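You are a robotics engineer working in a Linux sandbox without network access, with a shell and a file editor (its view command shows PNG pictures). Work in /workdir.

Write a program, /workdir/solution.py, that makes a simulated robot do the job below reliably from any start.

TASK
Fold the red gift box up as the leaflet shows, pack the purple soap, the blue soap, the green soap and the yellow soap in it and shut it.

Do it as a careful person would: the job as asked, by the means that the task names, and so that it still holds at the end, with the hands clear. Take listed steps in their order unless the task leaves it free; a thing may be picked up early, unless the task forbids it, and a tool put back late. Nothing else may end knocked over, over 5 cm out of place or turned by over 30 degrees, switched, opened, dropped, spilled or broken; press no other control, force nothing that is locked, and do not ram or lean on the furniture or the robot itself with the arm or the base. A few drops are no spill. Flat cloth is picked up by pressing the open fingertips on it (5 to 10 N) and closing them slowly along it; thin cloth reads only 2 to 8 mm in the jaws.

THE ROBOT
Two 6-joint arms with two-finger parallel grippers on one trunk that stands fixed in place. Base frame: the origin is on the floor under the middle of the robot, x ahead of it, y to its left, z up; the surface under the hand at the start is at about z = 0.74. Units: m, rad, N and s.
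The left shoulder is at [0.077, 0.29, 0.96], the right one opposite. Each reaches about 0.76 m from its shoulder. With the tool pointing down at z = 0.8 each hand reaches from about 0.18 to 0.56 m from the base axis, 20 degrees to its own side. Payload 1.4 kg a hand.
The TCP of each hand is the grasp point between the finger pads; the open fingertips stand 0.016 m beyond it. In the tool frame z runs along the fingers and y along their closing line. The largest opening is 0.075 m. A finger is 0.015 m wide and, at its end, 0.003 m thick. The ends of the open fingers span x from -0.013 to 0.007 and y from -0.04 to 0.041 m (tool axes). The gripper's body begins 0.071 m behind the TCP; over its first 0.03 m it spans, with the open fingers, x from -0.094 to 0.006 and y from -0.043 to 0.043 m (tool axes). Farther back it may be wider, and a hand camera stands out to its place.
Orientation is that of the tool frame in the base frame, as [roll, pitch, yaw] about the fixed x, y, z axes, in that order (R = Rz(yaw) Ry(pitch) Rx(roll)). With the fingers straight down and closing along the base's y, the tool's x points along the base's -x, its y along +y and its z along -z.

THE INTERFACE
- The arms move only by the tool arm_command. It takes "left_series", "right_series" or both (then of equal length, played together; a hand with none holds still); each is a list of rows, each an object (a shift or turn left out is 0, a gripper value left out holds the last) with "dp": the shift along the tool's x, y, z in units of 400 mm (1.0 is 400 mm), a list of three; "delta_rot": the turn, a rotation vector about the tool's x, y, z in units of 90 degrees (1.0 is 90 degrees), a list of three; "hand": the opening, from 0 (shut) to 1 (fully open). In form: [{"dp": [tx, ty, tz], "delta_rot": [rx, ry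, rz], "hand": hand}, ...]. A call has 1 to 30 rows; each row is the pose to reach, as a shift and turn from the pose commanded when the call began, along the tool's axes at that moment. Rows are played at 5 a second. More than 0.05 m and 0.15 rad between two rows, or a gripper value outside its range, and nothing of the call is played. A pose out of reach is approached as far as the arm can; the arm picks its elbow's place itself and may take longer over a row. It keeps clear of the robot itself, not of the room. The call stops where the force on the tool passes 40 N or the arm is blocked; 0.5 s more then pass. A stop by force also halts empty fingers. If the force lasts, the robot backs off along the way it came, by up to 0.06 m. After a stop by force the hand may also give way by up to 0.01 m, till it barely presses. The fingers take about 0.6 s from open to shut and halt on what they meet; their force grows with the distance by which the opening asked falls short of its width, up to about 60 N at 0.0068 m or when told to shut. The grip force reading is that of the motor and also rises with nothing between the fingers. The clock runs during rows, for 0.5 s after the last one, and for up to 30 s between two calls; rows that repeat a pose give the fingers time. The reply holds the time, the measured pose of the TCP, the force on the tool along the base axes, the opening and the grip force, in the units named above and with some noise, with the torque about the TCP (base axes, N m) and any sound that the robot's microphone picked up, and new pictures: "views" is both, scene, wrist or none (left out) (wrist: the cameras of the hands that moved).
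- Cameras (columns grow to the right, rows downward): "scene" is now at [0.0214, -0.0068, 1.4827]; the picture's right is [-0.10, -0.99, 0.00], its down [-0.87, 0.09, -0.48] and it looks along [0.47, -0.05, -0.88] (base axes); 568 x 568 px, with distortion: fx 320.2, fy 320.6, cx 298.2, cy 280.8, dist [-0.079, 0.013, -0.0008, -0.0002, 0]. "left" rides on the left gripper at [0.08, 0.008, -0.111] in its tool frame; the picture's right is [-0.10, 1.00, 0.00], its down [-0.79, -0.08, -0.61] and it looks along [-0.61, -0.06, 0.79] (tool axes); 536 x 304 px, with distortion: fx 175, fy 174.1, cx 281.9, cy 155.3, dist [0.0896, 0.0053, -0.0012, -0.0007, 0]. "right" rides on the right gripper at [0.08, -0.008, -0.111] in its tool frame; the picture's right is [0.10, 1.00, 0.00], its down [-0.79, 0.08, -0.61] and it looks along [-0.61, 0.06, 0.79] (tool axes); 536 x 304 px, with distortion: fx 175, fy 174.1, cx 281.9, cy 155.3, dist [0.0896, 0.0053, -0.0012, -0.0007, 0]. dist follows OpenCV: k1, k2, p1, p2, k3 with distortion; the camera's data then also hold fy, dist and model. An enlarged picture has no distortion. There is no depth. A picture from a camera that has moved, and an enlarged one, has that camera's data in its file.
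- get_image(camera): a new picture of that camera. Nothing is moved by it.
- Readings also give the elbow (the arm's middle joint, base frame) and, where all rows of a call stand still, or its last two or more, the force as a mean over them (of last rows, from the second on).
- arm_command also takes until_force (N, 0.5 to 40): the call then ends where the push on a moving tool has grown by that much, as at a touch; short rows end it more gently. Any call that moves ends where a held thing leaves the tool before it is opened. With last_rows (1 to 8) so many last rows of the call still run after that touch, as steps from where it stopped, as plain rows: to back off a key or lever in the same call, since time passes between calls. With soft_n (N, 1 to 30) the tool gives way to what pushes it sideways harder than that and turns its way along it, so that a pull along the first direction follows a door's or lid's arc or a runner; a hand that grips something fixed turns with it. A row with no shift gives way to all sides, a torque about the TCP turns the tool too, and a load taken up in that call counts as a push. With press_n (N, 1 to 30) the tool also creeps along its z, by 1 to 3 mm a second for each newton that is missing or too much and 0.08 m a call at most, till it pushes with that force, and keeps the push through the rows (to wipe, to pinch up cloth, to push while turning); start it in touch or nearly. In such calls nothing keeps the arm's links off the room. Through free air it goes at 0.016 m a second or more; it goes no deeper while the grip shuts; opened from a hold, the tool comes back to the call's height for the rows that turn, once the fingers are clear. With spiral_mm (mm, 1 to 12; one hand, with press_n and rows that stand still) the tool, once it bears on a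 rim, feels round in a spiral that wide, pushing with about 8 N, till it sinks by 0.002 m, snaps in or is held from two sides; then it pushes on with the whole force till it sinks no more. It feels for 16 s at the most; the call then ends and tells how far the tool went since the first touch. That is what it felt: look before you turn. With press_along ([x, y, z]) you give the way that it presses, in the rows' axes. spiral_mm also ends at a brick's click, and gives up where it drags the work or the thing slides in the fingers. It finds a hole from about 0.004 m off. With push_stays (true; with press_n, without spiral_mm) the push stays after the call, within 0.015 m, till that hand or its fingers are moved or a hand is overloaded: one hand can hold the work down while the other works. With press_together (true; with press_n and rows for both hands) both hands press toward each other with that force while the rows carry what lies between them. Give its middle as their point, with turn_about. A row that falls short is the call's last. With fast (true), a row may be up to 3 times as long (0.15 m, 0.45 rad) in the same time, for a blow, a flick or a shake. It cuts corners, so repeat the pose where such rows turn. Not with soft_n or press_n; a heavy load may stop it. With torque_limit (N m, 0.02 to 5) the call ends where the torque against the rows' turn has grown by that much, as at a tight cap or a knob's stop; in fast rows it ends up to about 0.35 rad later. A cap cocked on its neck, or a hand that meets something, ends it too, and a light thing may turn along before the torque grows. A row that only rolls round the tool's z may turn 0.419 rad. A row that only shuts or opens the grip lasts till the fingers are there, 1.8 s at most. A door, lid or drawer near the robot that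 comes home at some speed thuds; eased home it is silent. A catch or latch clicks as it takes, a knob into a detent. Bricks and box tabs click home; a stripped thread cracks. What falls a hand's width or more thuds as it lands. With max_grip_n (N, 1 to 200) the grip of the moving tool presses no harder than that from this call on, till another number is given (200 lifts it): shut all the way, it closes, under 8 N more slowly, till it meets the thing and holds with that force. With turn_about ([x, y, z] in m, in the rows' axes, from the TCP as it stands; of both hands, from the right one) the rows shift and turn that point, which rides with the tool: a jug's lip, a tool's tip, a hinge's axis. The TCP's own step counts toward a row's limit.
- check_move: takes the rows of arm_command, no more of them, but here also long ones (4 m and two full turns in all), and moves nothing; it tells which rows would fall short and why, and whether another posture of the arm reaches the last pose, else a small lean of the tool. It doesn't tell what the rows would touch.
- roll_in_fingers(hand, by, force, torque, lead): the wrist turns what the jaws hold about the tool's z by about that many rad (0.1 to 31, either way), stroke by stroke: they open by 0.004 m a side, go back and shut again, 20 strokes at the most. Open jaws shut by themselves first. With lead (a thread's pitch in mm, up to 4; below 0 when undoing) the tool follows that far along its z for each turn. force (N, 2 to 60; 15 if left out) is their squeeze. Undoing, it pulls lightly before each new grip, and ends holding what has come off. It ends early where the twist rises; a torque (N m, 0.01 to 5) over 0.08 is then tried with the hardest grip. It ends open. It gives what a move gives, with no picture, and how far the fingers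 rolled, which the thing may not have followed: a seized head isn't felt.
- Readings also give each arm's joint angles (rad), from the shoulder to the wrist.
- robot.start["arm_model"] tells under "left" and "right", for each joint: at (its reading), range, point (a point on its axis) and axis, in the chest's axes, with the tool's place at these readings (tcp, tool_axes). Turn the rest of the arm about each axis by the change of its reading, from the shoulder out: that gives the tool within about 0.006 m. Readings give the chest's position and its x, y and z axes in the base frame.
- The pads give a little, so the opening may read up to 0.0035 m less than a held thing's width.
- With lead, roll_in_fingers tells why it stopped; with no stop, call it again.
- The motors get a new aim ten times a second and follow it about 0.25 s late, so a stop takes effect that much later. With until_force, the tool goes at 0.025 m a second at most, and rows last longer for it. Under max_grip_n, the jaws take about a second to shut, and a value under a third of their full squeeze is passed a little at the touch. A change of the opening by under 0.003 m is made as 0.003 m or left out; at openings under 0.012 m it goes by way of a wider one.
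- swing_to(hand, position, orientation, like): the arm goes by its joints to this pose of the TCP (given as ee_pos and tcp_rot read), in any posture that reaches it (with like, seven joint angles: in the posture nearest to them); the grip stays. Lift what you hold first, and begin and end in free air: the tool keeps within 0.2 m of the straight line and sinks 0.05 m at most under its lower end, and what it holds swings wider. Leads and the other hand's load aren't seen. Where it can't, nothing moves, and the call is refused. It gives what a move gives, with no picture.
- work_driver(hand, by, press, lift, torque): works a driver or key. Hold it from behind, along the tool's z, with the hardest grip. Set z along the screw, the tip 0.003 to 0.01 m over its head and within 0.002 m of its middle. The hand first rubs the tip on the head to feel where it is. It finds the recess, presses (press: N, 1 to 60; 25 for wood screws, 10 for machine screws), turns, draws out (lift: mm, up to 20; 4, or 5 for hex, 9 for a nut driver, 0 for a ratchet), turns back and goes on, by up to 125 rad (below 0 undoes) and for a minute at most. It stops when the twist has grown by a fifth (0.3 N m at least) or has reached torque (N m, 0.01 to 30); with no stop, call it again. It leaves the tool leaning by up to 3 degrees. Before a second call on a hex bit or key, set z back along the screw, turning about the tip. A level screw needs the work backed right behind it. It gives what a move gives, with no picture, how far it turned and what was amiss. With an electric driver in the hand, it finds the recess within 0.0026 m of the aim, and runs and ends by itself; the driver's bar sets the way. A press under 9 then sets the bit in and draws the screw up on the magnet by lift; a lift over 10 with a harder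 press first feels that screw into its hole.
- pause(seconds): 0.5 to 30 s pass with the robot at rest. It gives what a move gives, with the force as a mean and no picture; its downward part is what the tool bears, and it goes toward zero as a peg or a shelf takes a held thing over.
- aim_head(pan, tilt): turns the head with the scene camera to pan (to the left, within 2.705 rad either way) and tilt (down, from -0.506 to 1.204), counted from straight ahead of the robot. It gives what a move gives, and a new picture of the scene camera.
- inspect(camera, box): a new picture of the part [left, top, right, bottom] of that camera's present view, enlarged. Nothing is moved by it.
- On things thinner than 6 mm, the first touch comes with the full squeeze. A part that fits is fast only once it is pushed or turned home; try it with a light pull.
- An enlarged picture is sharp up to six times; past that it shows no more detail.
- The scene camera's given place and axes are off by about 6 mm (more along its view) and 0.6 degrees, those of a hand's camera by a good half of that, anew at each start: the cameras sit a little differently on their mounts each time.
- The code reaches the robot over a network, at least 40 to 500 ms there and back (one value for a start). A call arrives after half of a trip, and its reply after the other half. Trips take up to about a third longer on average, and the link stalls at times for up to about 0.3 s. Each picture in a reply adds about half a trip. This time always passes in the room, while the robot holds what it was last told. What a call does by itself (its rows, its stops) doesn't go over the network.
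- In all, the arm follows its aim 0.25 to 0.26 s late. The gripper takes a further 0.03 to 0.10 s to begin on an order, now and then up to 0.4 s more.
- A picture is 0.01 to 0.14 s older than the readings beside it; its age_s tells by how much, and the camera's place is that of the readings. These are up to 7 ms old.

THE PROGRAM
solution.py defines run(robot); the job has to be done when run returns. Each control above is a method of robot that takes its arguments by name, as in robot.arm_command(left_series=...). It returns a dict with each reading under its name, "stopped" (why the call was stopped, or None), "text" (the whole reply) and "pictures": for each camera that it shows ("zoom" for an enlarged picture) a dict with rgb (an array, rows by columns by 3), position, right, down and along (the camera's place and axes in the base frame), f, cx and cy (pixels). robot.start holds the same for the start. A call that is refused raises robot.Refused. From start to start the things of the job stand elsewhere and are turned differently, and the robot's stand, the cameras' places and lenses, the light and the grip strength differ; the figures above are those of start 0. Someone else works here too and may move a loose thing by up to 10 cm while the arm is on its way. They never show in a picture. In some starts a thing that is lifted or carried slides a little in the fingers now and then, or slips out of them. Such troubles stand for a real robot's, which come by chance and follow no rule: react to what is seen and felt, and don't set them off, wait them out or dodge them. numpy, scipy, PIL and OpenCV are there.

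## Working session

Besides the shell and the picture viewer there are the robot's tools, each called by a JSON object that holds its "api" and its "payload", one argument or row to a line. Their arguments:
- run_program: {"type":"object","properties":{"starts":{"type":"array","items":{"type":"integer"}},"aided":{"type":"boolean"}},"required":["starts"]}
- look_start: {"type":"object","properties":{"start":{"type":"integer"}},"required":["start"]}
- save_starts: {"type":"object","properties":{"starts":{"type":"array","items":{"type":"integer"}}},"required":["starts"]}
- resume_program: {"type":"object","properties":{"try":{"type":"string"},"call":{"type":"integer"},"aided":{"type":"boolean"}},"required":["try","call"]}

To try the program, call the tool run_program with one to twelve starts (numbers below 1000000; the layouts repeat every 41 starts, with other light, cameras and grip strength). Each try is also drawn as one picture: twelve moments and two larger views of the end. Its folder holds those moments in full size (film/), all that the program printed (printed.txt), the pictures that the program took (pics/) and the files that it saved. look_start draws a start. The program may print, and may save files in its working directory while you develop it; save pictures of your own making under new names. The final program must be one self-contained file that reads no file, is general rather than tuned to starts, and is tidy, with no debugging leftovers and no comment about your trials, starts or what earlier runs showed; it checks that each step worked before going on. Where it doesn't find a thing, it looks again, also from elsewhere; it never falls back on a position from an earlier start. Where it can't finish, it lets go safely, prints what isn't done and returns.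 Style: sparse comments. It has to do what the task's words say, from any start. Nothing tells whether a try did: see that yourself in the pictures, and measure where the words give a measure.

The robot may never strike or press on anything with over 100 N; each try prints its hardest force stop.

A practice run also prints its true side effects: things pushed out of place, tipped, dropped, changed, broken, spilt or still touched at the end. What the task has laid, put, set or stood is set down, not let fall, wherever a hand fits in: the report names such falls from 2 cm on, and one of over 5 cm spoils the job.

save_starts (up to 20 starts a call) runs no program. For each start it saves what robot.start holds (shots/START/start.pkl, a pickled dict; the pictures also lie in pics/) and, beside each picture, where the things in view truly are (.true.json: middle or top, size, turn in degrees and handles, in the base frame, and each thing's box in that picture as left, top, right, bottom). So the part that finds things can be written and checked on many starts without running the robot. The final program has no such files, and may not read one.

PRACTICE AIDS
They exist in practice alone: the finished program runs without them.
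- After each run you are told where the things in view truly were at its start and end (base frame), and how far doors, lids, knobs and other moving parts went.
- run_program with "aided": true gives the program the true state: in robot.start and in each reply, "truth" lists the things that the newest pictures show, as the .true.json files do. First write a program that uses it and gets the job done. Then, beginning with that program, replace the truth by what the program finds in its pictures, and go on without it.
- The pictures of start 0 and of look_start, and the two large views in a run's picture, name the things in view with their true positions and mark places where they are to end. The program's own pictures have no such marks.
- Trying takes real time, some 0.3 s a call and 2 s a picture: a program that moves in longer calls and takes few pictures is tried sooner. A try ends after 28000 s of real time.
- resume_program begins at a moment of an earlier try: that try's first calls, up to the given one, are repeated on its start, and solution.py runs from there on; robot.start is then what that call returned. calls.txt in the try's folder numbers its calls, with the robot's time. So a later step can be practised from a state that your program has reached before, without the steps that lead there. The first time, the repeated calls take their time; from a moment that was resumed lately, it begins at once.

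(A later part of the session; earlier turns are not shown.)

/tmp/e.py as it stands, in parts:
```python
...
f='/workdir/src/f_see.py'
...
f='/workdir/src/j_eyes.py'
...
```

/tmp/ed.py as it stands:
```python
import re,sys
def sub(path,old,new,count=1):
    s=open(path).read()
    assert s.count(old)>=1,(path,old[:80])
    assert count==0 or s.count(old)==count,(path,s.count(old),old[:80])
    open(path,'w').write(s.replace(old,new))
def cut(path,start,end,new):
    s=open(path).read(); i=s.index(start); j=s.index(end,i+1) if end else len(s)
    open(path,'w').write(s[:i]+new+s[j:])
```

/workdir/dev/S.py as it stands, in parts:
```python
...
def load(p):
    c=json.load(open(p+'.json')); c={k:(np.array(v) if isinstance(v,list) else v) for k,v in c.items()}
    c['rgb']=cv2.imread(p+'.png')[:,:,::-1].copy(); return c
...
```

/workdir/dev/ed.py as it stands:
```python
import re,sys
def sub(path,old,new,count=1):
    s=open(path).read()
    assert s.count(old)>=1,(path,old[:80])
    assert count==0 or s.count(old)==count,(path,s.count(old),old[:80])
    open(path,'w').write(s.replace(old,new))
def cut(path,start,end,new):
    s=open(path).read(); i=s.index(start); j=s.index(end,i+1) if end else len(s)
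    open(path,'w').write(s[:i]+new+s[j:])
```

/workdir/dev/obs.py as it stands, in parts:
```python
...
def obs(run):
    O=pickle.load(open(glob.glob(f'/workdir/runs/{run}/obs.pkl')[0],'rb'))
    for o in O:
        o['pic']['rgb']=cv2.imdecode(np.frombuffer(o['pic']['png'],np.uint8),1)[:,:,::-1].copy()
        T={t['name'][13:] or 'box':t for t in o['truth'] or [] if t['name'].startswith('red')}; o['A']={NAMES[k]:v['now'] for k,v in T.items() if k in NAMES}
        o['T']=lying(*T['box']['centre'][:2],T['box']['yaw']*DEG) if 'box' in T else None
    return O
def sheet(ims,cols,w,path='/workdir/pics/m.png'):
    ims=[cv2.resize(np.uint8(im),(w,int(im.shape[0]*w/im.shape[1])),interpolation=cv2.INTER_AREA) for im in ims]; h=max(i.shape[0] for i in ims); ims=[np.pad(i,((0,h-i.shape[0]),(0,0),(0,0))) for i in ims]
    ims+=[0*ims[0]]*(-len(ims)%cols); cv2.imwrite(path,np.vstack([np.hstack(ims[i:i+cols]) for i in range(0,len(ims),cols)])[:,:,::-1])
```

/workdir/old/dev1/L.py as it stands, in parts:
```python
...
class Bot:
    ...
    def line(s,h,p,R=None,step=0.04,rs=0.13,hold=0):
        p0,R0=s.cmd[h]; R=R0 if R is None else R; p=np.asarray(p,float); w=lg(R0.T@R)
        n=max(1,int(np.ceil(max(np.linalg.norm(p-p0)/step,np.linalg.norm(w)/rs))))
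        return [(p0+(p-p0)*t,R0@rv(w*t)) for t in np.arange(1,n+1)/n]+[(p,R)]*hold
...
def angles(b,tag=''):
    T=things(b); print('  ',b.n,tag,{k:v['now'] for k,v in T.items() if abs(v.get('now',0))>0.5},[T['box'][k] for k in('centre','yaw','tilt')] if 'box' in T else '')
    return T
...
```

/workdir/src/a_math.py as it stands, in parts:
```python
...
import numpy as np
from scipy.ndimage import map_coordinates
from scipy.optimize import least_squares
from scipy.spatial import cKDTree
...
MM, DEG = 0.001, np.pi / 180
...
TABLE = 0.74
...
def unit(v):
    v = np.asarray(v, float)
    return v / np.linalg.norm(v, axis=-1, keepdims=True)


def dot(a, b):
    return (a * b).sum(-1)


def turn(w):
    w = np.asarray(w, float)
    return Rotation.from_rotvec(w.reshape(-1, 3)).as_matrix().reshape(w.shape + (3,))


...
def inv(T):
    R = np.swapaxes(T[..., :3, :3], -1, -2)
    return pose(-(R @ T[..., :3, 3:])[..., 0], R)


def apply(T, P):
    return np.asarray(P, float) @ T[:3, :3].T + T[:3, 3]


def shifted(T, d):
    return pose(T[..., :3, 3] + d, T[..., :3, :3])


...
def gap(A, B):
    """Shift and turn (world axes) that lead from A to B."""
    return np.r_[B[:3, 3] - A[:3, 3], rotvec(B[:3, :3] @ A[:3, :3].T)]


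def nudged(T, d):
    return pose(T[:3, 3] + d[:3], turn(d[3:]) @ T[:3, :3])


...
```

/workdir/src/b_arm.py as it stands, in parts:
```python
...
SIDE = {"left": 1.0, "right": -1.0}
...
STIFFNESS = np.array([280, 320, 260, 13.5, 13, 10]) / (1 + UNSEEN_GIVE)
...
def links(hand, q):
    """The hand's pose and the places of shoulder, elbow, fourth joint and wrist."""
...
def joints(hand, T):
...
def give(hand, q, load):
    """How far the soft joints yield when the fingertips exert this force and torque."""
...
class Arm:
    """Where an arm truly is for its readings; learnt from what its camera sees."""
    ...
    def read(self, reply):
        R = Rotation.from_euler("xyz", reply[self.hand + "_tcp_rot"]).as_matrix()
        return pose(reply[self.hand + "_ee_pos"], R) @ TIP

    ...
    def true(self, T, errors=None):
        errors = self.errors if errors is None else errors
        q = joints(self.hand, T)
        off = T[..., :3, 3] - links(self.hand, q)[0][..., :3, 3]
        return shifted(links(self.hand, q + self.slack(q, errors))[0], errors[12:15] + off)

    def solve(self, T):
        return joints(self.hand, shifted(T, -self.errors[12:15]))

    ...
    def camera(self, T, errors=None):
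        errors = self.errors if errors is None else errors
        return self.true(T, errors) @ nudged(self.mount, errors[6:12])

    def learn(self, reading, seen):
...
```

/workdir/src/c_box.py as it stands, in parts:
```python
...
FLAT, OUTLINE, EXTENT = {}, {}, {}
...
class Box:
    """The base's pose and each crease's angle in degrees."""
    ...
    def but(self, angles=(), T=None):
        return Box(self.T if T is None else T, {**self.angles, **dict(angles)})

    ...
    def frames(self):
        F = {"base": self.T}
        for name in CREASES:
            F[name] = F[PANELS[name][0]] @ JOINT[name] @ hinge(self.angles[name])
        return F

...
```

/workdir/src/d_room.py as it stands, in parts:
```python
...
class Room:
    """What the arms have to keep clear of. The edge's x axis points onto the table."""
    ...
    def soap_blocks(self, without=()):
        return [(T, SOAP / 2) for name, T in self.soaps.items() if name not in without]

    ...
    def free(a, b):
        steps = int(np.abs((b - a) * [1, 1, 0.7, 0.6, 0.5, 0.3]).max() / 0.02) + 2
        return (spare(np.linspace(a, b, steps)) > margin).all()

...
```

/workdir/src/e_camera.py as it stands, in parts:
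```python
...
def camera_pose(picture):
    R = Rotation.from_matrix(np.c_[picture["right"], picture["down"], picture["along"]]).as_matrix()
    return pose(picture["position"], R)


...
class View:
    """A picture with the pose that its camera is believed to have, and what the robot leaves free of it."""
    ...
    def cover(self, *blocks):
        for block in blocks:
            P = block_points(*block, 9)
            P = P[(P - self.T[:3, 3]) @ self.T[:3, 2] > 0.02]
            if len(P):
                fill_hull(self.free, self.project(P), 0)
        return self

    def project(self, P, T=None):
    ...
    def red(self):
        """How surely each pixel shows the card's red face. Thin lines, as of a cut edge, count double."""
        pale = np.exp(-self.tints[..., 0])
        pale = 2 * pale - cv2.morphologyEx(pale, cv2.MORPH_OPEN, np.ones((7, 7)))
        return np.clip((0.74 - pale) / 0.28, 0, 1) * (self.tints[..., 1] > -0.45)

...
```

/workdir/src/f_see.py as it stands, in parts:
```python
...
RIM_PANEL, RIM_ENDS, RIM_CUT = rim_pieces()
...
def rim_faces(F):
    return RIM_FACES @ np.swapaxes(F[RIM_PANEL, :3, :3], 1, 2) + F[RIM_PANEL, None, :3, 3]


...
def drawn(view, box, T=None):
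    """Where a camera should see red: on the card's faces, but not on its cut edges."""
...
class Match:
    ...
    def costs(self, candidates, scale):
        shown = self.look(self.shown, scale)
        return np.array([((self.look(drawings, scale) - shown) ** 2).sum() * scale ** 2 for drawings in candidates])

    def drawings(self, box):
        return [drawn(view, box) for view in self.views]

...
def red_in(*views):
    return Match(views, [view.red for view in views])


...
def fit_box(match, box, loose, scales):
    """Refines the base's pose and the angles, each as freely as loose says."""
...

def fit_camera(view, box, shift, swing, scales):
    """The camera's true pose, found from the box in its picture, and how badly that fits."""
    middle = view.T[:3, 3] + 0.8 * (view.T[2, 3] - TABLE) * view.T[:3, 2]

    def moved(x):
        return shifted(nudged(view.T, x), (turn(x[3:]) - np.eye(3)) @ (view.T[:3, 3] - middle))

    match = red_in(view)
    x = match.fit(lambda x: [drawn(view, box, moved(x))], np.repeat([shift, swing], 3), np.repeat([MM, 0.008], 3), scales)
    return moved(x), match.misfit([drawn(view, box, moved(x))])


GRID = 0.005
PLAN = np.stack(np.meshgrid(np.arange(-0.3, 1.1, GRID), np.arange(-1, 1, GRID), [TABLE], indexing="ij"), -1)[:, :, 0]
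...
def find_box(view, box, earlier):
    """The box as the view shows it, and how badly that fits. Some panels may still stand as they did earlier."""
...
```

```bash
cd /workdir && cat dev/v1.py dev/v5.py dev/S.py; cat > dev/v6.py <<'E'
exec(open('/workdir/dev/obs.py').read()); exec(open('/workdir/dev/v1.py').read().split('#main')[0]) if 0 else None
def vw(o):
    c=o['camera']; R=Room(); R.__dict__.update(pickle.loads(o['room']))
    if c in SIDE:
        a=Arm.__new__(Arm); a.hand=c; a.errors,a.mount=o['arm'][c]; T=a.camera(a.read(o['reply']))
    else: T=camera_pose(o['pic'])@o['skew']
    return View(o['pic'],T,o['white'][c],o['balls']).cover(*R.leaflet),R
def over(v,boxes,cols=((0,255,0),(0,128,255),(255,255,0)),k=1):
    im=np.uint8(np.clip(v.rgb,0,255)*(0.45+0.55*v.free[...,None])); im=cv2.resize(im,None,fx=k,fy=k)
    for B,c in zip(boxes,cols):
        for n,F in B.frames.items(): cv2.polylines(im,np.int32([(v.project(apply(F,OUTLINE[n]))+0.5)*k*16-8]),True,c,1,cv2.LINE_AA,4)
    return im
E
cat > /tmp/a.py <<'E'
exec(open('/workdir/dev/v6.py').read())
ims=[]
for run,n in (('074_start0',119),('074_start26',121)):
    o=[o for o in obs(run) if o['tag']=='box' and o['n']==n][0]; v,R=vw(o); P=Box(*o['prior']); v.cover(*R.soap_blocks())
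    B,mf=find_box(v,P,o['names']); X=P.but(o['A'],o['T']); m=red_in(v)
    print(o['names'],{k:round(B.angles[k]) for k in o['names']},o['A'],mf,m.costs([m.drawings(B),m.drawings(X),m.drawings(P)],4))
    ims+=[over(v,[]),over(v,[B,X])]
sheet(ims,2,600)
E
export OMP_NUM_THREADS=1 OPENBLAS_NUM_THREADS=1; python /tmp/a.py
```

```text
exec(open('/workdir/dev/obs.py').read()); import time
def overlay(v,d):
    im=np.clip(v.rgb/np.percentile(v.rgb,98),0,1)**0.8*255*(0.5+0.5*v.free[...,None]); im[cv2.morphologyEx(np.uint8(d>127),cv2.MORPH_GRADIENT,np.ones((2,2)))>0]=(0,255,255); return im
if __name__=='__main__':
  ims=[]
  for run in('073_start26','073_start0'):
    O=obs(run); w=white_of(O[0]['pic']); o=[o for o in O if o['tag']=='box'][-1]; v=View(o['pic'],camera_pose(o['pic']),w,o['balls']); B=Box(*o['prior']).but(o['A'],o['T'])
    t=time.time()
    for i in range(20): d=drawn(v,B.but())
    print((time.time()-t)/20,len(RIM_PANEL)); t=time.time(); X=fit_box(red_in(v),B,dict.fromkeys(CREASES,5),(8,4,2,2)); print(time.time()-t,gap(B.T,X.T)*1e3,{short(n):(round(X.angles[n]),o['A'].get(n)) for n in CREASES})
    d=drawn(v,X); print(red_in(v).misfit([d])); ims+=[np.repeat(v.red[...,None]*255,3,2),overlay(v,d)]
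  sheet(ims,2,700)
# box angles in recorded pictures of run 073 (old format): prior chain from nominal
exec(open('/workdir/dev/v1.py').read().split("if __name__")[0])
AFTER={'side':lambda n:{n:86,'front ear'+n[-1]:-32,'back ear'+n[-1]:-32},'front ear':lambda n:{n:77},'front':lambda n:{'front':40,'rim':15,'inner':2}}
ims=[]
for run in sys.argv[1:]:
    O=obs(run); s=int(run.split('start')[1]); w=white_of(O[0]['pic']); L=LAY[s%41]
    o=O[2]; v=View(o['pic'],camera_pose(o['pic']),w,o['balls']); T,mf=fit_camera(v,Box(L['T']),0.008,0.01,(8,4,2,1,1)); skew=inv(v.T)@T; B=Box(L['T']); print(run)
    foot=L['edge']@pose([0.343,apply(inv(L['edge']),L['leaflet'][:3,3])[1],0])
    for o in O:
        if o['tag']!='box': continue
        t0=time.time(); v=View(o['pic'],camera_pose(o['pic'])@skew,w,o['balls']).cover(leaflet_block(foot,0.02),*[(T,SOAP/2) for T in o['soaps'].values()]); names=o['names']
        after={} if not names else {"front": 89.4, "rim": 85, "inner": 94, "front ear+": 90, "front ear-": 90,"side+": 89, "side-": 89} if len(names)==5 else AFTER[names[0].rstrip('+-')](names[0])
        B,mf=find_box(v,B.but(after,o['prior'][0]),{n:B.angles[n] for n in after}); e=gap(o['T'],B.T) if o['T'] is not None else np.zeros(6)
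        print('  ',[short(n) for n in names[:1]],(e[:2]*1e3).round(),'%.1f mf %.2f'%(e[5]/DEG,mf),' '.join('%s %.0f%s'%(short(n),B.angles[n],'/%.0f'%o['A'][n] if n in o['A'] else '') for n in CREASES if abs(B.angles[n])>0.6 or abs(o['A'].get(n,0))>2),'%.1fs'%(time.time()-t0))
    ims.append(overlay(v,drawn(v,B)))
sheet(ims,3,568)
import glob,json,pickle,os,sys
for _f in sorted(glob.glob('/workdir/src/[a-w]_*.py')): exec(compile(open(_f).read(),_f,'exec'))
np.set_printoptions(precision=3,suppress=True,linewidth=200)
def load(p):
    c=json.load(open(p+'.json')); c={k:(np.array(v) if isinstance(v,list) else v) for k,v in c.items()}
    c['rgb']=cv2.imread(p+'.png')[:,:,::-1].copy(); return c
def start(s): return pickle.load(open(f'/workdir/shots/{s}/start.pkl','rb'))
def truth(s): return json.load(open(f'/workdir/shots/{s}/pics/000_scene.true.json'))['things']
{'side+': 0.0, 'front ear+': 0.0, 'back ear+': 0.0} {'side+': 114, 'front ear+': -17, 'back ear+': -22} {'flap': 0.0, 'lid': -0.1, 'wing+': -0.0, 'wing-': -0.0, 'back ear+': -16.5, 'back': 0.1, 'back ear-': 0.1} 0.19223300970873786 [317.695 966.411 983.333]
{'side+': np.float64(9.458652664910698), 'front ear+': np.float64(2.5213205584370133), 'back ear+': np.float64(-2.2331833602869877)} {'side+': 124, 'front ear+': -25, 'back ear+': -29} {'flap': 0.0, 'front ear+': -13.8, 'lid': -0.1, 'wing-': 0.0, 'wing+': 0.0, 'inner': -0.0, 'rim': -0.0, 'front': 0.1} 0.09637006103437198 [415.042 869.431 896.333]
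```

View /workdir/pics/m.png

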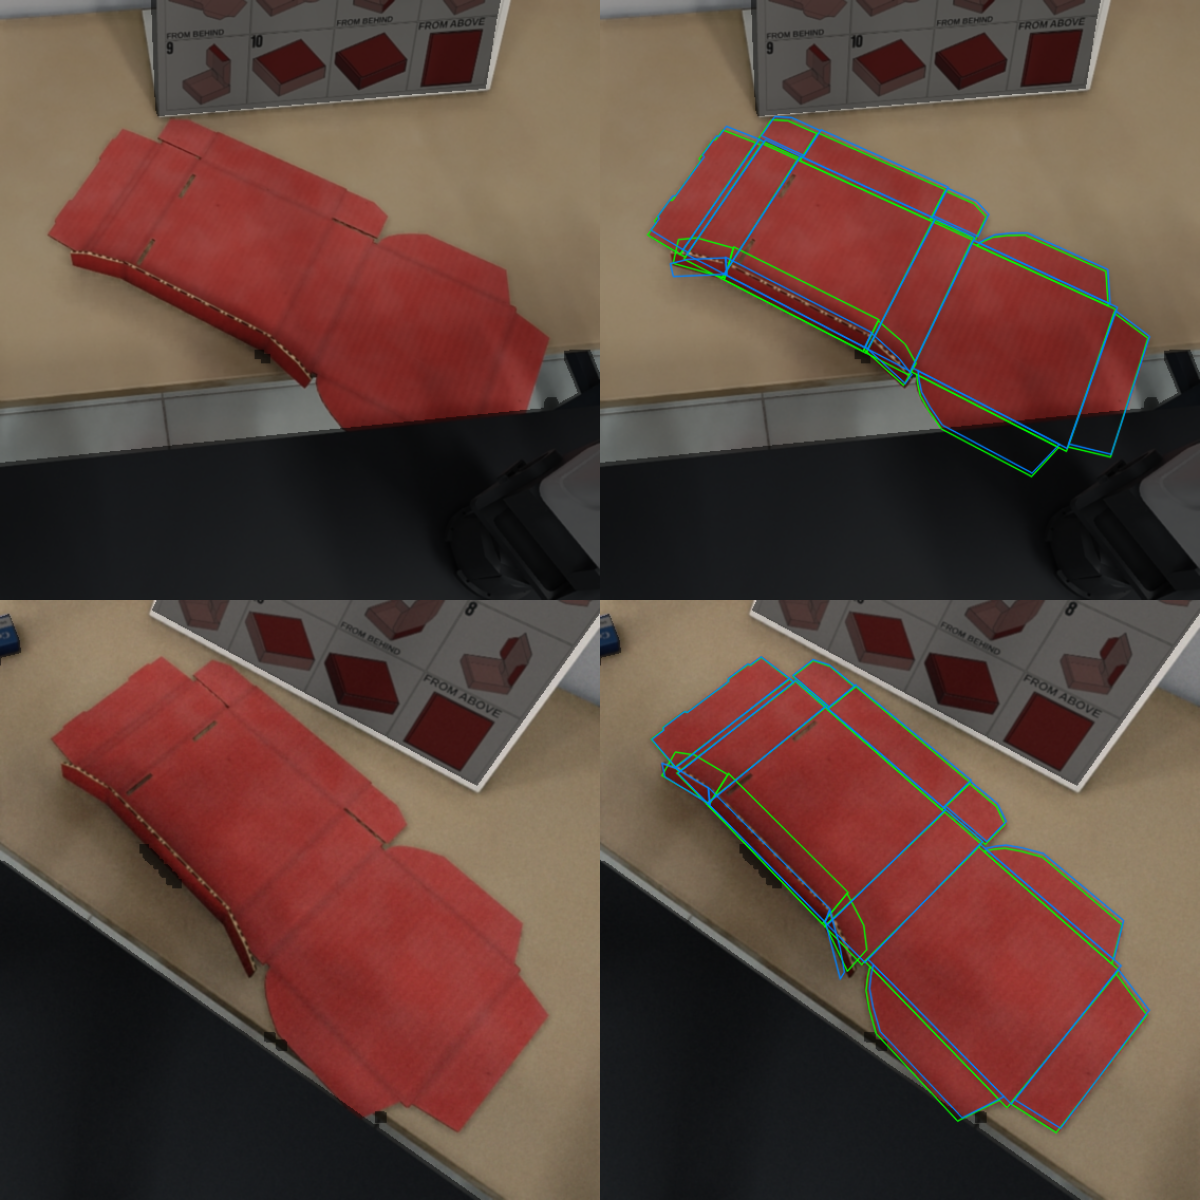

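```bash
cd /workdir && cat > /tmp/a.py <<'E'
exec(open('/workdir/dev/v6.py').read())
ims=[]
for run,n in (('074_start0',119),('074_start26',121)):
    o=[o for o in obs(run) if o['tag']=='box' and o['n']==n][0]; v,R=vw(o); P=Box(*o['prior']); v.cover(*R.soap_blocks())
    B,mf=find_box(v,P,o['names']); m=red_in(v)
    for a in range(76,122,4):
        X=fit_box(m,B.but({'side+':a,'front ear+':-15,'back ear+':-15}),{'side+':0.01,'front ear+':10,'back ear+':10},(4,2)); print(a,[int(m.costs([m.drawings(X)],s)[0]) for s in(4,2,1)],round(X.angles['front ear+']),end=' | ')
    print()
    X=fit_box(m,B.but({'side+':88,'front ear+':-15,'back ear+':-15}),{'side+':5,'front ear+':10,'back ear+':10},(4,2,2)); print(X.angles)
    sl=np.s_[130:400,30:330]
    ims+=[v.rgb[sl].clip(0,255),np.repeat(v.red[sl][...,None]*255,3,2),np.repeat(drawn(v,X)[sl][...,None],3,2)]
sheet(ims,3,450)
E
export OMP_NUM_THREADS=1 OPENBLAS_NUM_THREADS=1; python /tmp/a.py
```

```text
76 [259, 664, 1105] -8 | 80 [151, 479, 960] -10 | 84 [74, 197, 450] -12 | 88 [68, 157, 333] -13 | 92 [130, 413, 924] -13 | 96 [215, 618, 1063] -13 | 100 [277, 645, 1044] -14 | 104 [312, 638, 1032] -14 | 108 [316, 621, 1011] -16 | 112 [317, 613, 1000] -17 | 116 [346, 663, 1074] -18 | 120 [327, 633, 1029] -20 | 
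{'front': 0.0, 'rim': 0.0, 'inner': 0.0, 'back': 0.0, 'lid': 0.0, 'flap': 0.0, 'side+': np.float64(86.39858114837864), 'front ear+': np.float64(-12.71748309944931), 'back ear+': np.float64(-15.728564408507903), 'wing+': 0.0, 'side-': 0.0, 'front ear-': 0.0, 'back ear-': 0.0, 'wing-': 0.0}
76 [374, 841, 1376] -8 | 80 [267, 740, 1254] -11 | 84 [153, 461, 959] -13 | 88 [93, 203, 402] -14 | 92 [152, 378, 776] -15 | 96 [283, 788, 1375] -15 | 100 [391, 888, 1376] -15 | 104 [461, 925, 1423] -15 | 108 [470, 902, 1389] -17 | 112 [475, 911, 1406] -18 | 116 [463, 890, 1382] -19 | 120 [458, 897, 1391] -20 | 
{'front': 0.0, 'rim': 0.0, 'inner': 0.0, 'back': 0.0, 'lid': 0.0, 'flap': 0.0, 'side+': np.float64(88.45925900253089), 'front ear+': np.float64(-14.122416798649995), 'back ear+': np.float64(-18.720592117163285), 'wing+': 0.0, 'side-': 0.0, 'front ear-': 0.0, 'back ear-': 0.0, 'wing-': 0.0}
```

View /workdir/pics/m.png

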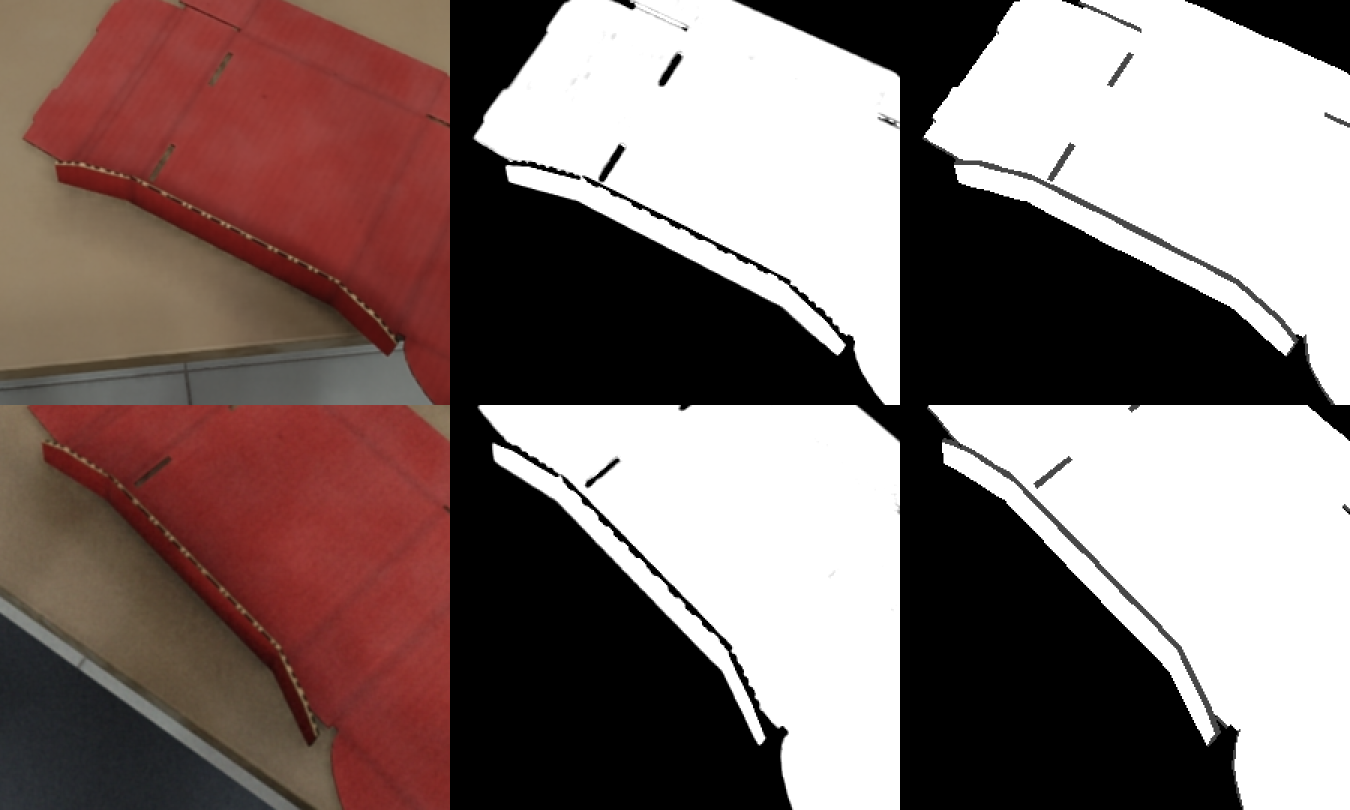

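```bash
cd /workdir && grep -h "^cal" runs/074_*/log.txt | sed 's/np.float64//g' | cut -c1-220; cat > /tmp/a.py <<'E'
exec(open('/workdir/dev/v6.py').read())
ims=[]
for run in ('074_start0','074_start14','074_start21'):
  for o in [o for o in obs(run) if o['tag']=='cal' and o['camera']!='scene']:
    v,R=vw(o); P=Box(*o['prior']); v.cover(*R.soap_blocks())
    T,mf=fit_camera(v,P,0.015,0.06,(16,16,8,8,4,2,1,1))
    if mf>0.15 and len(ims)<12:
        v.T=T; im=over(v,[P]); cv2.putText(im,'%s %s %.2f'%(run[9:],o['camera'],mf),(5,20),0,0.6,(255,255,0),2); ims.append(im)
sheet(ims,3,536)
E
export OMP_NUM_THREADS=1 OPENBLAS_NUM_THREADS=1; python /tmp/a.py
```

```text
cal left 5 [ 0.   0.2  0.3 -1.5  1.4  1.4] [ 2.3 -1.2 -4. ] [-9.4  3.6  0.4] res 2.0 1.7 0.9 2.5 1.0 mf 0.04 0.11 0.08 0.26 0.15 0.07 0.05 0.19
cal right 5 [ 0.9  0.7 -0.7 -0.3 -0.9  0.3] [ 1.4  1.3 -2.8] [-4.4 -7.2  1.2] res 1.6 1.7 1.0 2.6 1.9 mf 0.25 0.1 0.03 0.02 0.23 0.43 0.07 0.02
cal left 5 [ 0.2 -0.6 -0.4 -2.7  1.3 -3.1] [ 4.7 -1.2 -2.4] [-11.7  -1.2  -0.3] res 6.4 2.6 1.8 1.5 5.7 mf 0.12 0.1 0.1 0.25 0.2 0.05 0.26 0.04
cal right 5 [-1.1  0.7 -0.3 -2.8 -2.  -1.5] [-1.3 -0.1  0.9] [-11.5   2.1   3.4] res 2.8 3.6 1.9 3.3 1.3 mf 0.27 0.41 0.06 0.03 0.07 0.03 0.06 0.55
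cal left 5 [ 0.6  1.4 -0.7 -0.4  0.9 -4.1] [ 3.5  2.2 -0.3] [2.5 0.8 5.6] res 1.2 2.1 3.3 1.3 0.8 mf 0.1 0.09 0.07 0.07 0.3 0.31 0.15 0.21
cal right 5 [-0.4 -0.  -0.2  4.  -0.6 -0.7] [ 0.8  3.6 -2.9] [17.8  4.4 -2.4] res 1.8 4.0 2.2 3.2 0.6 mf 0.03 0.04 0.06 0.05 0.36 0.07 0.19 0.3
cal left 4 [-0.4  0.3 -0.9 -3.4  1.2  1. ] [ 2.6 -0.4 -2.3] [-29.1  13.3   2.8] res 1.3 4.0 1.3 0.5 mf 0.05 0.07 0.28 0.1 0.31 0.19 0.05 0.23
cal right 4 [ 1.6  0.9 -1.9  0.7 -0.2  2.1] [-0.3  7.5 -0.8] [-1.7  2.9 -1.2] res 2.9 2.7 2.3 2.5 mf 0.34 0.19 0.17 0.06 0.29 0.09 0.03 0.04
cal left 7 [ 0.6 -0.1  0.5  1.2  2.9 -1.8] [ 0.2 -3.3 -0.2] [ 5.7 -6.4  1.8] res 2.6 0.8 1.5 1.7 0.7 1.8 0.8 mf 0.13 0.02 0.18 0.14 0.09 0.03 0.1 0.03
cal right 6 [-0.8  0.2 -0.9 -1.  -0.7  0.4] [-0.3 -1.4  1.2] [-14.3  -2.9  -1.2] res 1.5 3.4 3.5 4.7 2.4 3.5 mf 0.06 0.06 0.21 0.13 0.11 0.03 0.28 0.06
cal left 6 [-0.3  0.5 -0.   1.9 -1.8  1.8] [ 3.1 -0.6  1.6] [14.7 22.9  0.1] res 2.7 2.3 2.8 4.3 1.4 0.8 mf 0.04 0.13 0.41 0.08 0.19 0.14 0.09 0.06
cal right 6 [ 0.4  0.1 -0.4  2.4  1.9  1.5] [ 0.   1.3 -3.7] [11.5 15.1 -3.4] res 3.4 2.0 1.5 4.3 2.2 2.7 mf 0.05 0.03 0.16 0.12 0.11 0.03 0.14 0.16
```

View /workdir/pics/m.png

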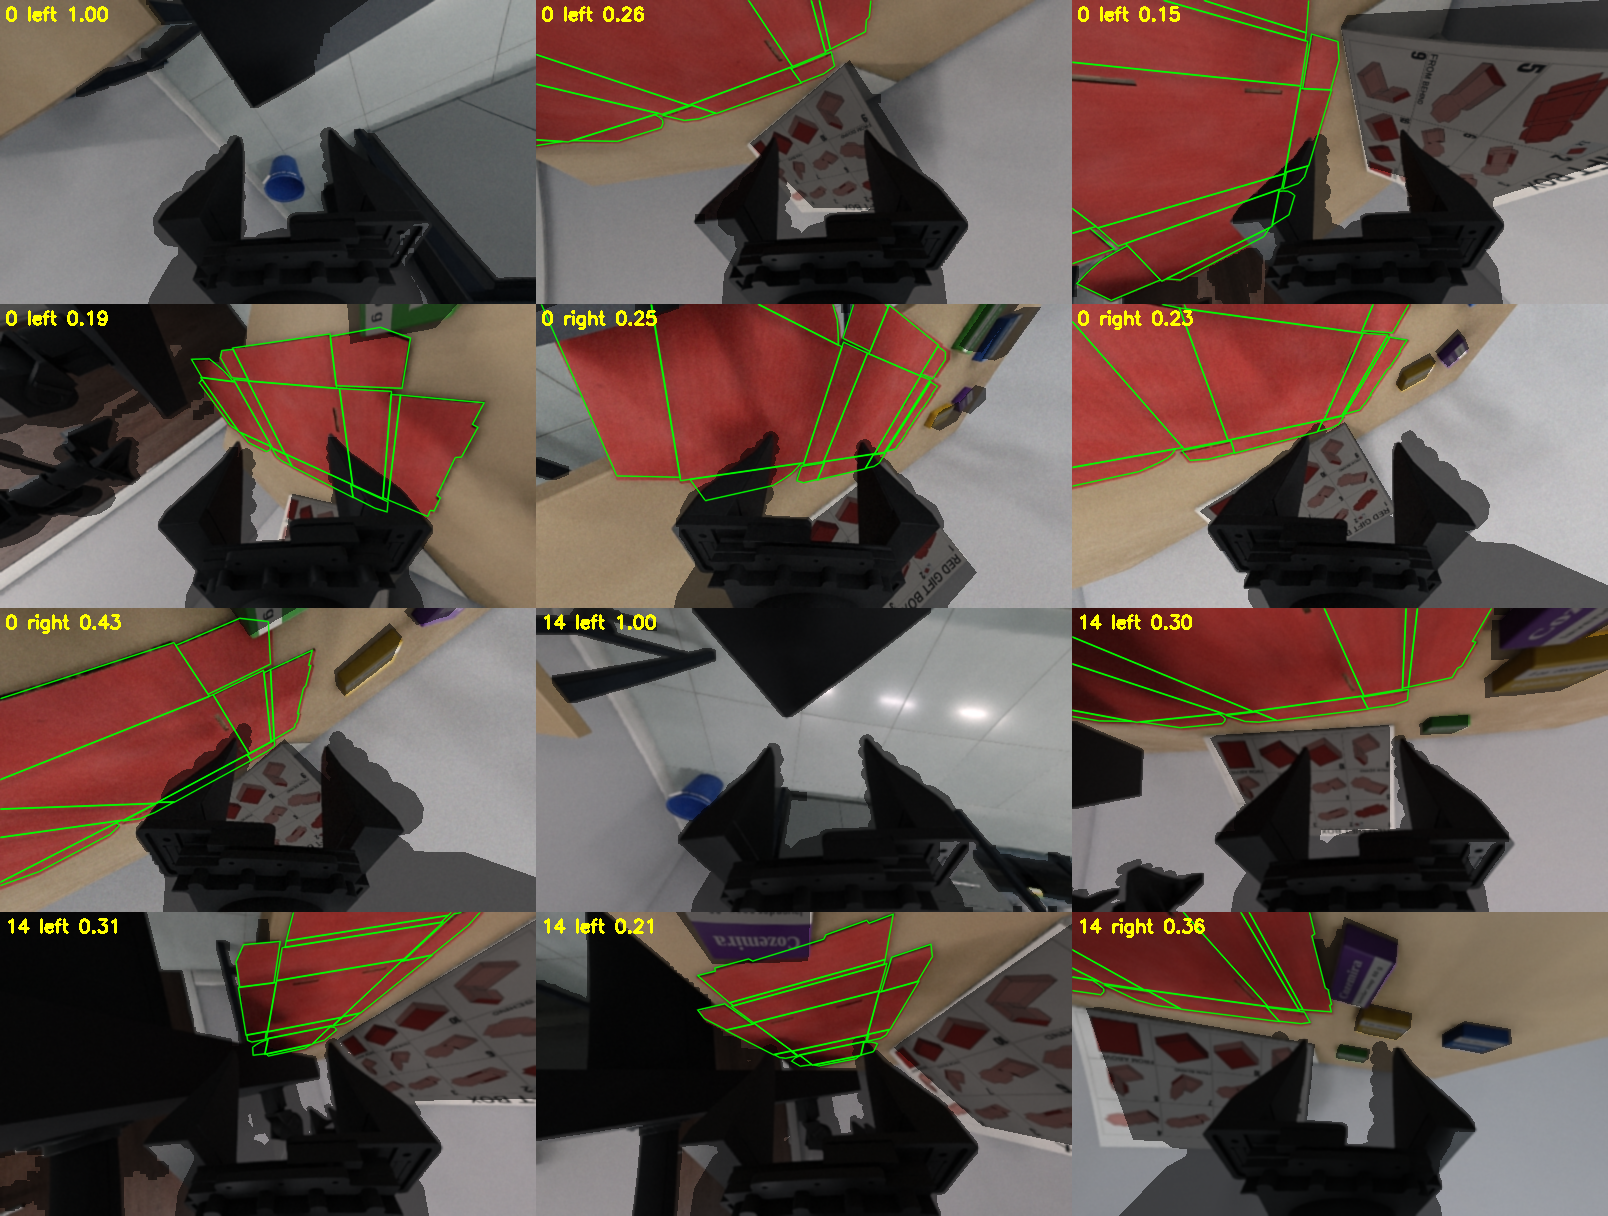

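```bash
cd /workdir && cat > /tmp/a.py <<'E'
exec(open('/workdir/dev/v6.py').read())
out={}
for run in sys.argv[1:]:
  O=obs(run)
  for h in SIDE:
    V=[]
    for o in [o for o in O if o['tag']=='cal' and o['camera']==h][1:]:
        v,R=vw(o); P=Box(*o['prior']); v.cover(*R.soap_blocks()); a=Arm.__new__(Arm); a.hand=h; a.errors,a.mount=o['arm'][h]
        T,mf=fit_camera(v,P,0.015,0.06,(16,16,8,8,4,2,1,1))
        v.T=nudged(T,np.r_[np.random.normal(0,0.005,3),np.random.normal(0,0.02,3)]); T2,_=fit_camera(v,P,0.015,0.06,(8,4,2,1,1))
        V.append((a.read(o['reply']),T,mf,np.linalg.norm(gap(T@inv(a.mount),T2@inv(a.mount))[:3])*1e3,T[2,3]-TABLE))
    out[run,h]=(a.mount,V)
pickle.dump(out,open('/tmp/cal%s.pkl'%sys.argv[1][9:],'wb'))
E
export OMP_NUM_THREADS=1 OPENBLAS_NUM_THREADS=1; python /tmp/a.py 074_start0 074_start1 074_start3 & python /tmp/a.py 074_start14 074_start21 074_start26; wait
cat > /tmp/b.py <<'E'
exec(open('/workdir/dev/S.py').read())
D={**pickle.load(open('/tmp/cal0.pkl','rb')),**pickle.load(open('/tmp/cal14.pkl','rb'))}
def fit(h,mount,V):
    a=Arm.__new__(Arm); a.hand=h; a.mount=mount; a.errors=np.zeros(15); a.views=[v[:2] for v in V[:-1]]; a.learn(*V[-1][:2]); return a
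ALL=[]
for (run,h),(mount,V) in D.items():
    a=fit(h,mount,V); loo=[]
    for i,v in enumerate(V):
        b=fit(h,mount,V[:i]+V[i+1:]); loo.append(gap(b.camera(v[0])@inv(mount),v[1]@inv(mount))[:3]*1e3); ALL.append((np.linalg.norm(loo[-1]),*v[2:]))
    print(run[9:],h[0],(a.errors[12:]*1e3).round(),' '.join('%.1f(%.2f,%.1f,%d)'%(np.linalg.norm(l),v[2],v[3],v[4]*1e3) for l,v in zip(loo,V)))
A=np.array(ALL); print(np.median(A[A[:,1]<0.15,0]),np.median(A[A[:,1]>0.15,0]),np.corrcoef(A.T)[0])
E
python /tmp/b.py
```

```text
0 l [-9.  5. -1.] 2.3(0.04,3.7,267) 5.8(0.11,3.9,177) 2.3(0.08,9.8,190) 1.8(0.26,1.1,150) 2.7(0.15,0.7,191) 3.4(0.07,1.2,265) 4.0(0.05,6.4,144) 3.8(0.19,0.1,148)
0 r [-4. -3.  4.] 3.4(0.25,2.5,189) 5.1(0.10,2.7,235) 3.3(0.03,0.2,275) 1.5(0.02,2.2,266) 3.0(0.23,0.7,174) 2.2(0.43,3.7,104) 4.6(0.07,2.2,172) 4.0(0.02,2.6,284)
1 l [-17.  -1.   0.] 8.2(0.12,3.0,192) 5.8(0.10,1.9,179) 2.3(0.10,12.8,184) 5.7(0.25,0.6,141) 5.5(0.20,5.4,213) 3.9(0.05,2.8,218) 6.1(0.26,2.8,161) 5.7(0.04,6.1,214)
1 r [-9.  3.  4.] 3.6(0.27,4.6,175) 3.7(0.41,2.2,120) 2.8(0.06,0.7,262) 4.9(0.03,2.7,267) 5.2(0.07,1.2,216) 5.5(0.03,0.8,277) 1.5(0.06,8.4,250) 4.0(0.55,0.8,106)
3 l [14. 21. -1.] 3.5(0.04,2.2,191) 3.2(0.13,1.6,172) 2.1(0.41,4.8,136) 4.3(0.08,1.4,249) 3.7(0.19,13.1,215) 6.9(0.14,3.5,219) 2.8(0.09,16.4,183) 2.1(0.06,3.0,261)
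3 r [12. 15. -4.] 5.1(0.05,2.7,249) 3.1(0.03,1.6,288) 0.6(0.16,11.0,168) 2.1(0.12,3.1,177) 5.7(0.11,2.1,204) 2.9(0.03,1.2,282) 5.1(0.14,5.0,290) 2.0(0.16,1.0,144)
14 l [-0.  2.  5.] 1.6(0.10,0.5,231) 3.5(0.09,3.0,203) 4.3(0.07,4.7,225) 1.2(0.07,3.7,161) 2.3(0.30,3.4,102) 3.4(0.31,1.3,138) 4.4(0.15,2.2,255) 2.5(0.21,0.5,131)
14 r [20.  2. -6.] 5.4(0.03,0.6,250) 4.0(0.04,1.1,273) 2.9(0.06,0.3,170) 6.4(0.05,1.8,202) 8.2(0.36,2.1,142) 2.1(0.07,4.0,263) 2.5(0.19,1.9,236) 1.8(0.30,5.5,142)
21 l [-25.   8.   0.] 5.9(0.05,1.4,220) 6.7(0.07,4.2,267) 4.9(0.28,12.0,163) 4.7(0.10,0.6,118) 3.9(0.31,2.9,130) 9.0(0.19,12.2,245) 3.2(0.05,3.9,255) 1.9(0.23,0.8,144)
21 r [-6. 10.  4.] 14.9(0.34,10.2,182) 4.3(0.19,0.8,179) 5.4(0.17,0.4,105) 16.1(0.06,15.2,282) 9.7(0.29,17.1,186) 3.3(0.09,1.6,269) 3.0(0.03,15.8,256) 6.9(0.04,14.9,236)
26 l [ 6. -7.  1.] 3.0(0.13,3.1,238) 1.2(0.02,0.9,248) 2.3(0.18,2.1,239) 2.8(0.14,5.5,205) 3.1(0.09,0.7,201) 1.0(0.03,0.8,235) 2.3(0.10,1.9,245) 0.8(0.03,0.3,242)
26 r [-13.  -4.  -1.] 4.1(0.06,2.7,206) 6.5(0.06,0.8,193) 2.4(0.21,0.7,82) 4.5(0.13,1.0,253) 6.7(0.11,0.7,178) 5.2(0.03,0.3,292) 3.3(0.28,1.1,112) 6.6(0.06,3.3,169)
3.975001589638956 3.4465580889730707 [1.    0.065 0.324 0.079]
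```

```bash
cd /workdir && cat > /tmp/e.py <<'E'
exec(open('/workdir/dev/ed.py').read())
cut('/workdir/src/f_see.py','def fit_camera','GRID = 0.005','''def edges_seen(view, box, T):
    """Points on the flat blank's outline, the way across it in the picture, and where the red ends along that."""
    faces = rim_faces(np.array(list(box.frames.values())))[RIM_CUT]
    P = np.concatenate([faces[:, 0] + share * (faces[:, 1] - faces[:, 0]) for share in (0.25, 0.5, 0.75)])
    pixels = view.project(P, T)
    along = unit(view.project(P + 0.05 * np.tile(faces[:, 1] - faces[:, 0], (3, 1)), T) - pixels + 1e-9)
    across = along[:, ::-1] * [-1, 1]
    lines = np.float32(pixels[:, None] + across[:, None] * np.arange(-4.5, 4.6, 0.5)[:, None])
    red, free = (cv2.remap(np.float32(image), lines, None, cv2.INTER_LINEAR) for image in (view.red, view.free))
    good = (free.min(1) > 0.9) & (red[:, :3].min(1) > 0.7) & (red[:, -3:].max(1) < 0.3)
    return P[good], across[good], (dot(pixels, across) + (red > 0.5).sum(1) / 4 + red.sum(1) / 4 - 4.75)[good]


def fit_camera(view, box, shift, swing, scales):
    """The camera's true pose, found from the flat blank in its picture, and how uncertain its place is."""
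    middle = view.T[:3, 3] + 0.8 * (view.T[2, 3] - TABLE) * view.T[:3, 2]
    spread = np.repeat([shift, swing, 0.3], (3, 3, 1))

    def moved(x):
        return shifted(nudged(view.T, x[:6]), (turn(x[3:6]) - np.eye(3)) @ (view.T[:3, 3] - middle))

    def misfit(x):
        return np.r_[(dot(view.project(P, moved(x)), across) + x[6] - ends) / 0.3, x / spread]

    x = np.r_[red_in(view).fit(lambda x: [drawn(view, box, moved(x))], spread[:6], np.repeat([MM, 0.008], 3), scales), 0]
    for _ in range(4):
        P, across, ends = edges_seen(view, box, moved(x))
        fit = least_squares(misfit, x, loss="cauchy", x_scale=spread)
        x = fit.x
    inliers = np.abs(fit.fun) < 2
    J = approx_fprime(x, misfit, 1e-6)[inliers | (np.arange(len(inliers)) >= len(P))]
    return moved(x), np.sqrt(np.trace(np.linalg.inv(J.T @ J)[:3, :3])) / inliers.mean() ** 4


''')
sub('/workdir/src/a_math.py','from scipy.ndimage import map_coordinates\nfrom scipy.optimize import least_squares','from scipy.optimize import approx_fprime, least_squares')
E
python /tmp/e.py; grep -n map_coord src/*.py; sed -i 's/(16,16,8,8,4,2,1,1)/(16,16,8,8,4,2)/; s/(8,4,2,1,1)/(8,4,2)/; s/T,mf,np/T,mf*1e3,np/' /tmp/a.py; export OMP_NUM_THREADS=1 OPENBLAS_NUM_THREADS=1; python /tmp/a.py 074_start0 074_start1 074_start3 & python /tmp/a.py 074_start14 074_start21 074_start26; wait; sed -i 's/0.15/0.8/g' /tmp/b.py; python /tmp/b.py
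```

```text
0 l [-10.   1.   0.] 2.6(1.12,1.3,267) 6.5(1.15,0.2,175) 2.5(0.74,0.3,194) 2.1(1.21,0.8,148) 1.5(0.53,3.8,191) 2.1(1.04,0.1,267) 5.9(3.69,1.2,145) 4.4(0.50,0.0,150)
0 r [-8.  3.  4.] 6.8(0.26,0.0,186) 8.0(0.78,0.4,236) 3.6(0.36,0.0,273) 1.7(0.49,0.9,266) 8.1(1.34,1.7,170) 3.7(0.53,0.0,101) 4.8(1.27,0.9,173) 4.2(0.44,0.0,286)
1 l [-19.  -3.  -2.] 7.3(0.96,0.1,188) 2.9(1.60,0.1,175) 1.6(0.51,0.3,185) 5.6(2.50,0.5,134) 2.8(0.46,0.0,214) 3.0(1.24,1.1,217) 9.1(1.58,0.7,153) 3.0(0.66,0.1,214)
1 r [-5.  2.  1.] 5.1(2.15,0.3,173) 8.2(3.22,0.4,116) 2.2(0.86,0.3,259) 2.5(0.69,0.0,267) 7.1(0.48,0.2,219) 3.9(0.49,0.0,276) 4.1(3.37,1.6,248) 4.8(1.07,0.1,107)
3 l [12. 20.  0.] 3.1(0.95,0.3,193) 6.3(0.57,2.8,178) 20.8(4.02,2.5,141) 6.8(0.80,0.2,250) 4.5(0.35,0.2,213) 7.5(1.92,3.7,226) 9.8(9.58,0.2,182) 3.4(2.43,0.5,267)
3 r [13. 17. -1.] 3.6(1.33,0.3,257) 1.9(0.52,0.1,288) 2.4(0.28,0.0,167) 3.9(0.98,0.3,173) 2.5(0.46,0.0,201) 4.7(0.59,0.2,280) 4.0(1.10,0.1,288) 1.3(0.78,0.4,144)
14 l [-1.  3. -1.] 5.9(0.88,0.6,226) 6.2(0.93,0.8,198) 3.4(1.30,0.7,213) 10.2(3.31,1.7,151) 5.0(1.60,0.3,101) 14.3(1.41,3.9,144) 10.3(1.30,0.8,261) 5.2(0.41,0.1,129)
14 r [17.  1. -6.] 3.5(0.48,4.1,250) 2.4(1.20,0.4,266) 6.0(1.38,0.2,167) 4.5(1.11,0.2,203) 8.5(2.21,1.6,138) 1.6(0.96,1.4,263) 3.5(0.67,0.1,237) 5.3(1.75,0.3,145)
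21 l [-27.   3.   4.] 3.9(0.64,0.2,220) 4.7(1.14,0.9,263) 5.6(4.65,1.8,157) 5.9(10.98,0.6,119) 13.7(6.80,3.0,135) 5.1(2.30,0.4,246) 10.0(2.91,1.2,266) 1.7(0.46,0.2,143)
21 r [-8.  7.  2.] 5.8(0.54,0.5,185) 5.2(0.70,0.6,180) 4.9(0.92,0.2,108) 0.9(0.99,0.6,281) 4.9(1.76,0.2,164) 2.9(0.65,0.2,266) 2.3(0.58,1.6,256) 2.5(1.06,1.6,234)
26 l [ 6. -7.  1.] 4.2(0.31,0.0,238) 2.3(0.38,0.0,248) 2.0(0.50,6.3,238) 1.7(0.46,0.0,205) 3.5(0.64,0.9,199) 1.4(0.46,0.0,234) 3.0(0.84,1.1,245) 2.4(0.34,0.3,242)
26 r [-13.  -0.  -1.] 3.6(0.52,0.4,203) 5.0(0.75,0.1,190) 3.3(0.73,0.1,82) 3.2(1.00,0.9,256) 6.7(0.78,0.1,180) 3.8(0.76,0.5,291) 3.6(0.81,0.3,111) 5.9(0.90,1.0,168)
3.5005394762274005 4.963042433292323 [ 1.     0.466  0.278 -0.332]
```

```bash
cd /workdir && cat > /tmp/c.py <<'E'
exec(open('/workdir/dev/S.py').read())
D={**pickle.load(open('/tmp/cal0.pkl','rb')),**pickle.load(open('/tmp/cal14.pkl','rb'))}
def fit(h,mount,V):
    a=Arm.__new__(Arm); a.hand=h; a.mount=mount; a.errors=np.zeros(15); a.views=[v[:2] for v in V[:-1]]; a.learn(*V[-1][:2]); return a
R=[];
for (run,h),(mount,V) in D.items():
    G=[v for v in V if v[2]<1.5]; a=fit(h,mount,G); rows=[]
    for i,v in enumerate(V):
        if v[2]>=1.5 or i==0: continue
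        seen=v[1]@inv(nudged(mount,a.errors[6:12])); dq=a.solve(seen)-a.solve(a.true(v[0])); q=joints(h,v[0]); mv=q-joints(h,V[i-1][0])
        # gravity torque of a mass near the hand
        T=links(h,q)[0]; com=apply(T,[-0.03,0,-0.13]); g=give(h,q,np.r_[0,0,8,np.cross(com-T[:3,3],[0,0,8])])*STIFFNESS
        rows.append(np.r_[dq/DEG,np.sign(mv),g,gap(a.true(v[0]),seen)*1e3])
    rows=np.array(rows); rows[:,6:18]-=rows[:,6:18].mean(0); R.append(rows)
R=np.concatenate(R); print(len(R),'std dq',R[:,:6].std(0),'std pose',R[:,18:].std(0))
for j in range(6): print(j,'corr move %.2f grav %.2f'%(np.corrcoef(R[:,j],R[:,6+j])[0,1],np.corrcoef(R[:,j],R[:,12+j]+1e-9*np.random.rand(len(R)))[0,1]),np.linalg.lstsq(R[:,[6+j,12+j]],R[:,j],rcond=None)[0])
print(np.corrcoef(R[:,:6].T))
E
python /tmp/c.py
cat > /tmp/d.py <<'E'
exec(open('/workdir/dev/v6.py').read())
ims=[]
for run in ('074_start0',):
  for o in [o for o in obs(run) if o['tag']=='cal' and o['camera']=='right'][1:7]:
    v,R=vw(o); P=Box(*o['prior']); v.cover(*R.soap_blocks())
    T,mf=fit_camera(v,P,0.015,0.06,(16,16,8,8,4,2)); X,ac,en=edges_seen(v,P,T); px=v.project(X,T); r=en-dot(px,ac)
    im=cv2.resize(np.uint8(np.clip(v.rgb,0,255)),None,fx=1.5,fy=1.5)
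    for p,a,e in zip(px,ac,r): cv2.line(im,np.int32(p*1.5),np.int32((p+a*e*20)*1.5),(0,255,0),1)
    cv2.putText(im,'%.2f med %.2f std %.2f age %s'%(mf*1e3,np.median(r),r.std(),o['pic'].get('age_s')),(5,440),0,0.7,(255,255,0),2); ims.append(im)
sheet(ims,2,760)
E
python /tmp/d.py
```

```text
64 std dq [0.603 0.691 1.12  1.242 0.691 0.587] std pose [0.979 1.83  2.103 8.1   9.218 5.495]
0 corr move -0.03 grav -0.11 [-0.019  0.   ]
1 corr move 0.31 grav -0.18 [0.239 0.033]
2 corr move 0.21 grav -0.23 [ 0.186 -0.798]
3 corr move 0.44 grav 0.33 [0.479 0.607]
4 corr move 0.14 grav 0.25 [0.016 0.931]
5 corr move -0.11 grav -0.29 [ 0.003 -5.474]
[[ 1.     0.25   0.128 -0.32   0.917  0.602]
 [ 0.25   1.    -0.699  0.387  0.241  0.125]
 [ 0.128 -0.699  1.    -0.895  0.128  0.063]
 [-0.32   0.387 -0.895  1.    -0.277 -0.09 ]
 [ 0.917  0.241  0.128 -0.277  1.     0.556]
 [ 0.602  0.125  0.063 -0.09   0.556  1.   ]]
```

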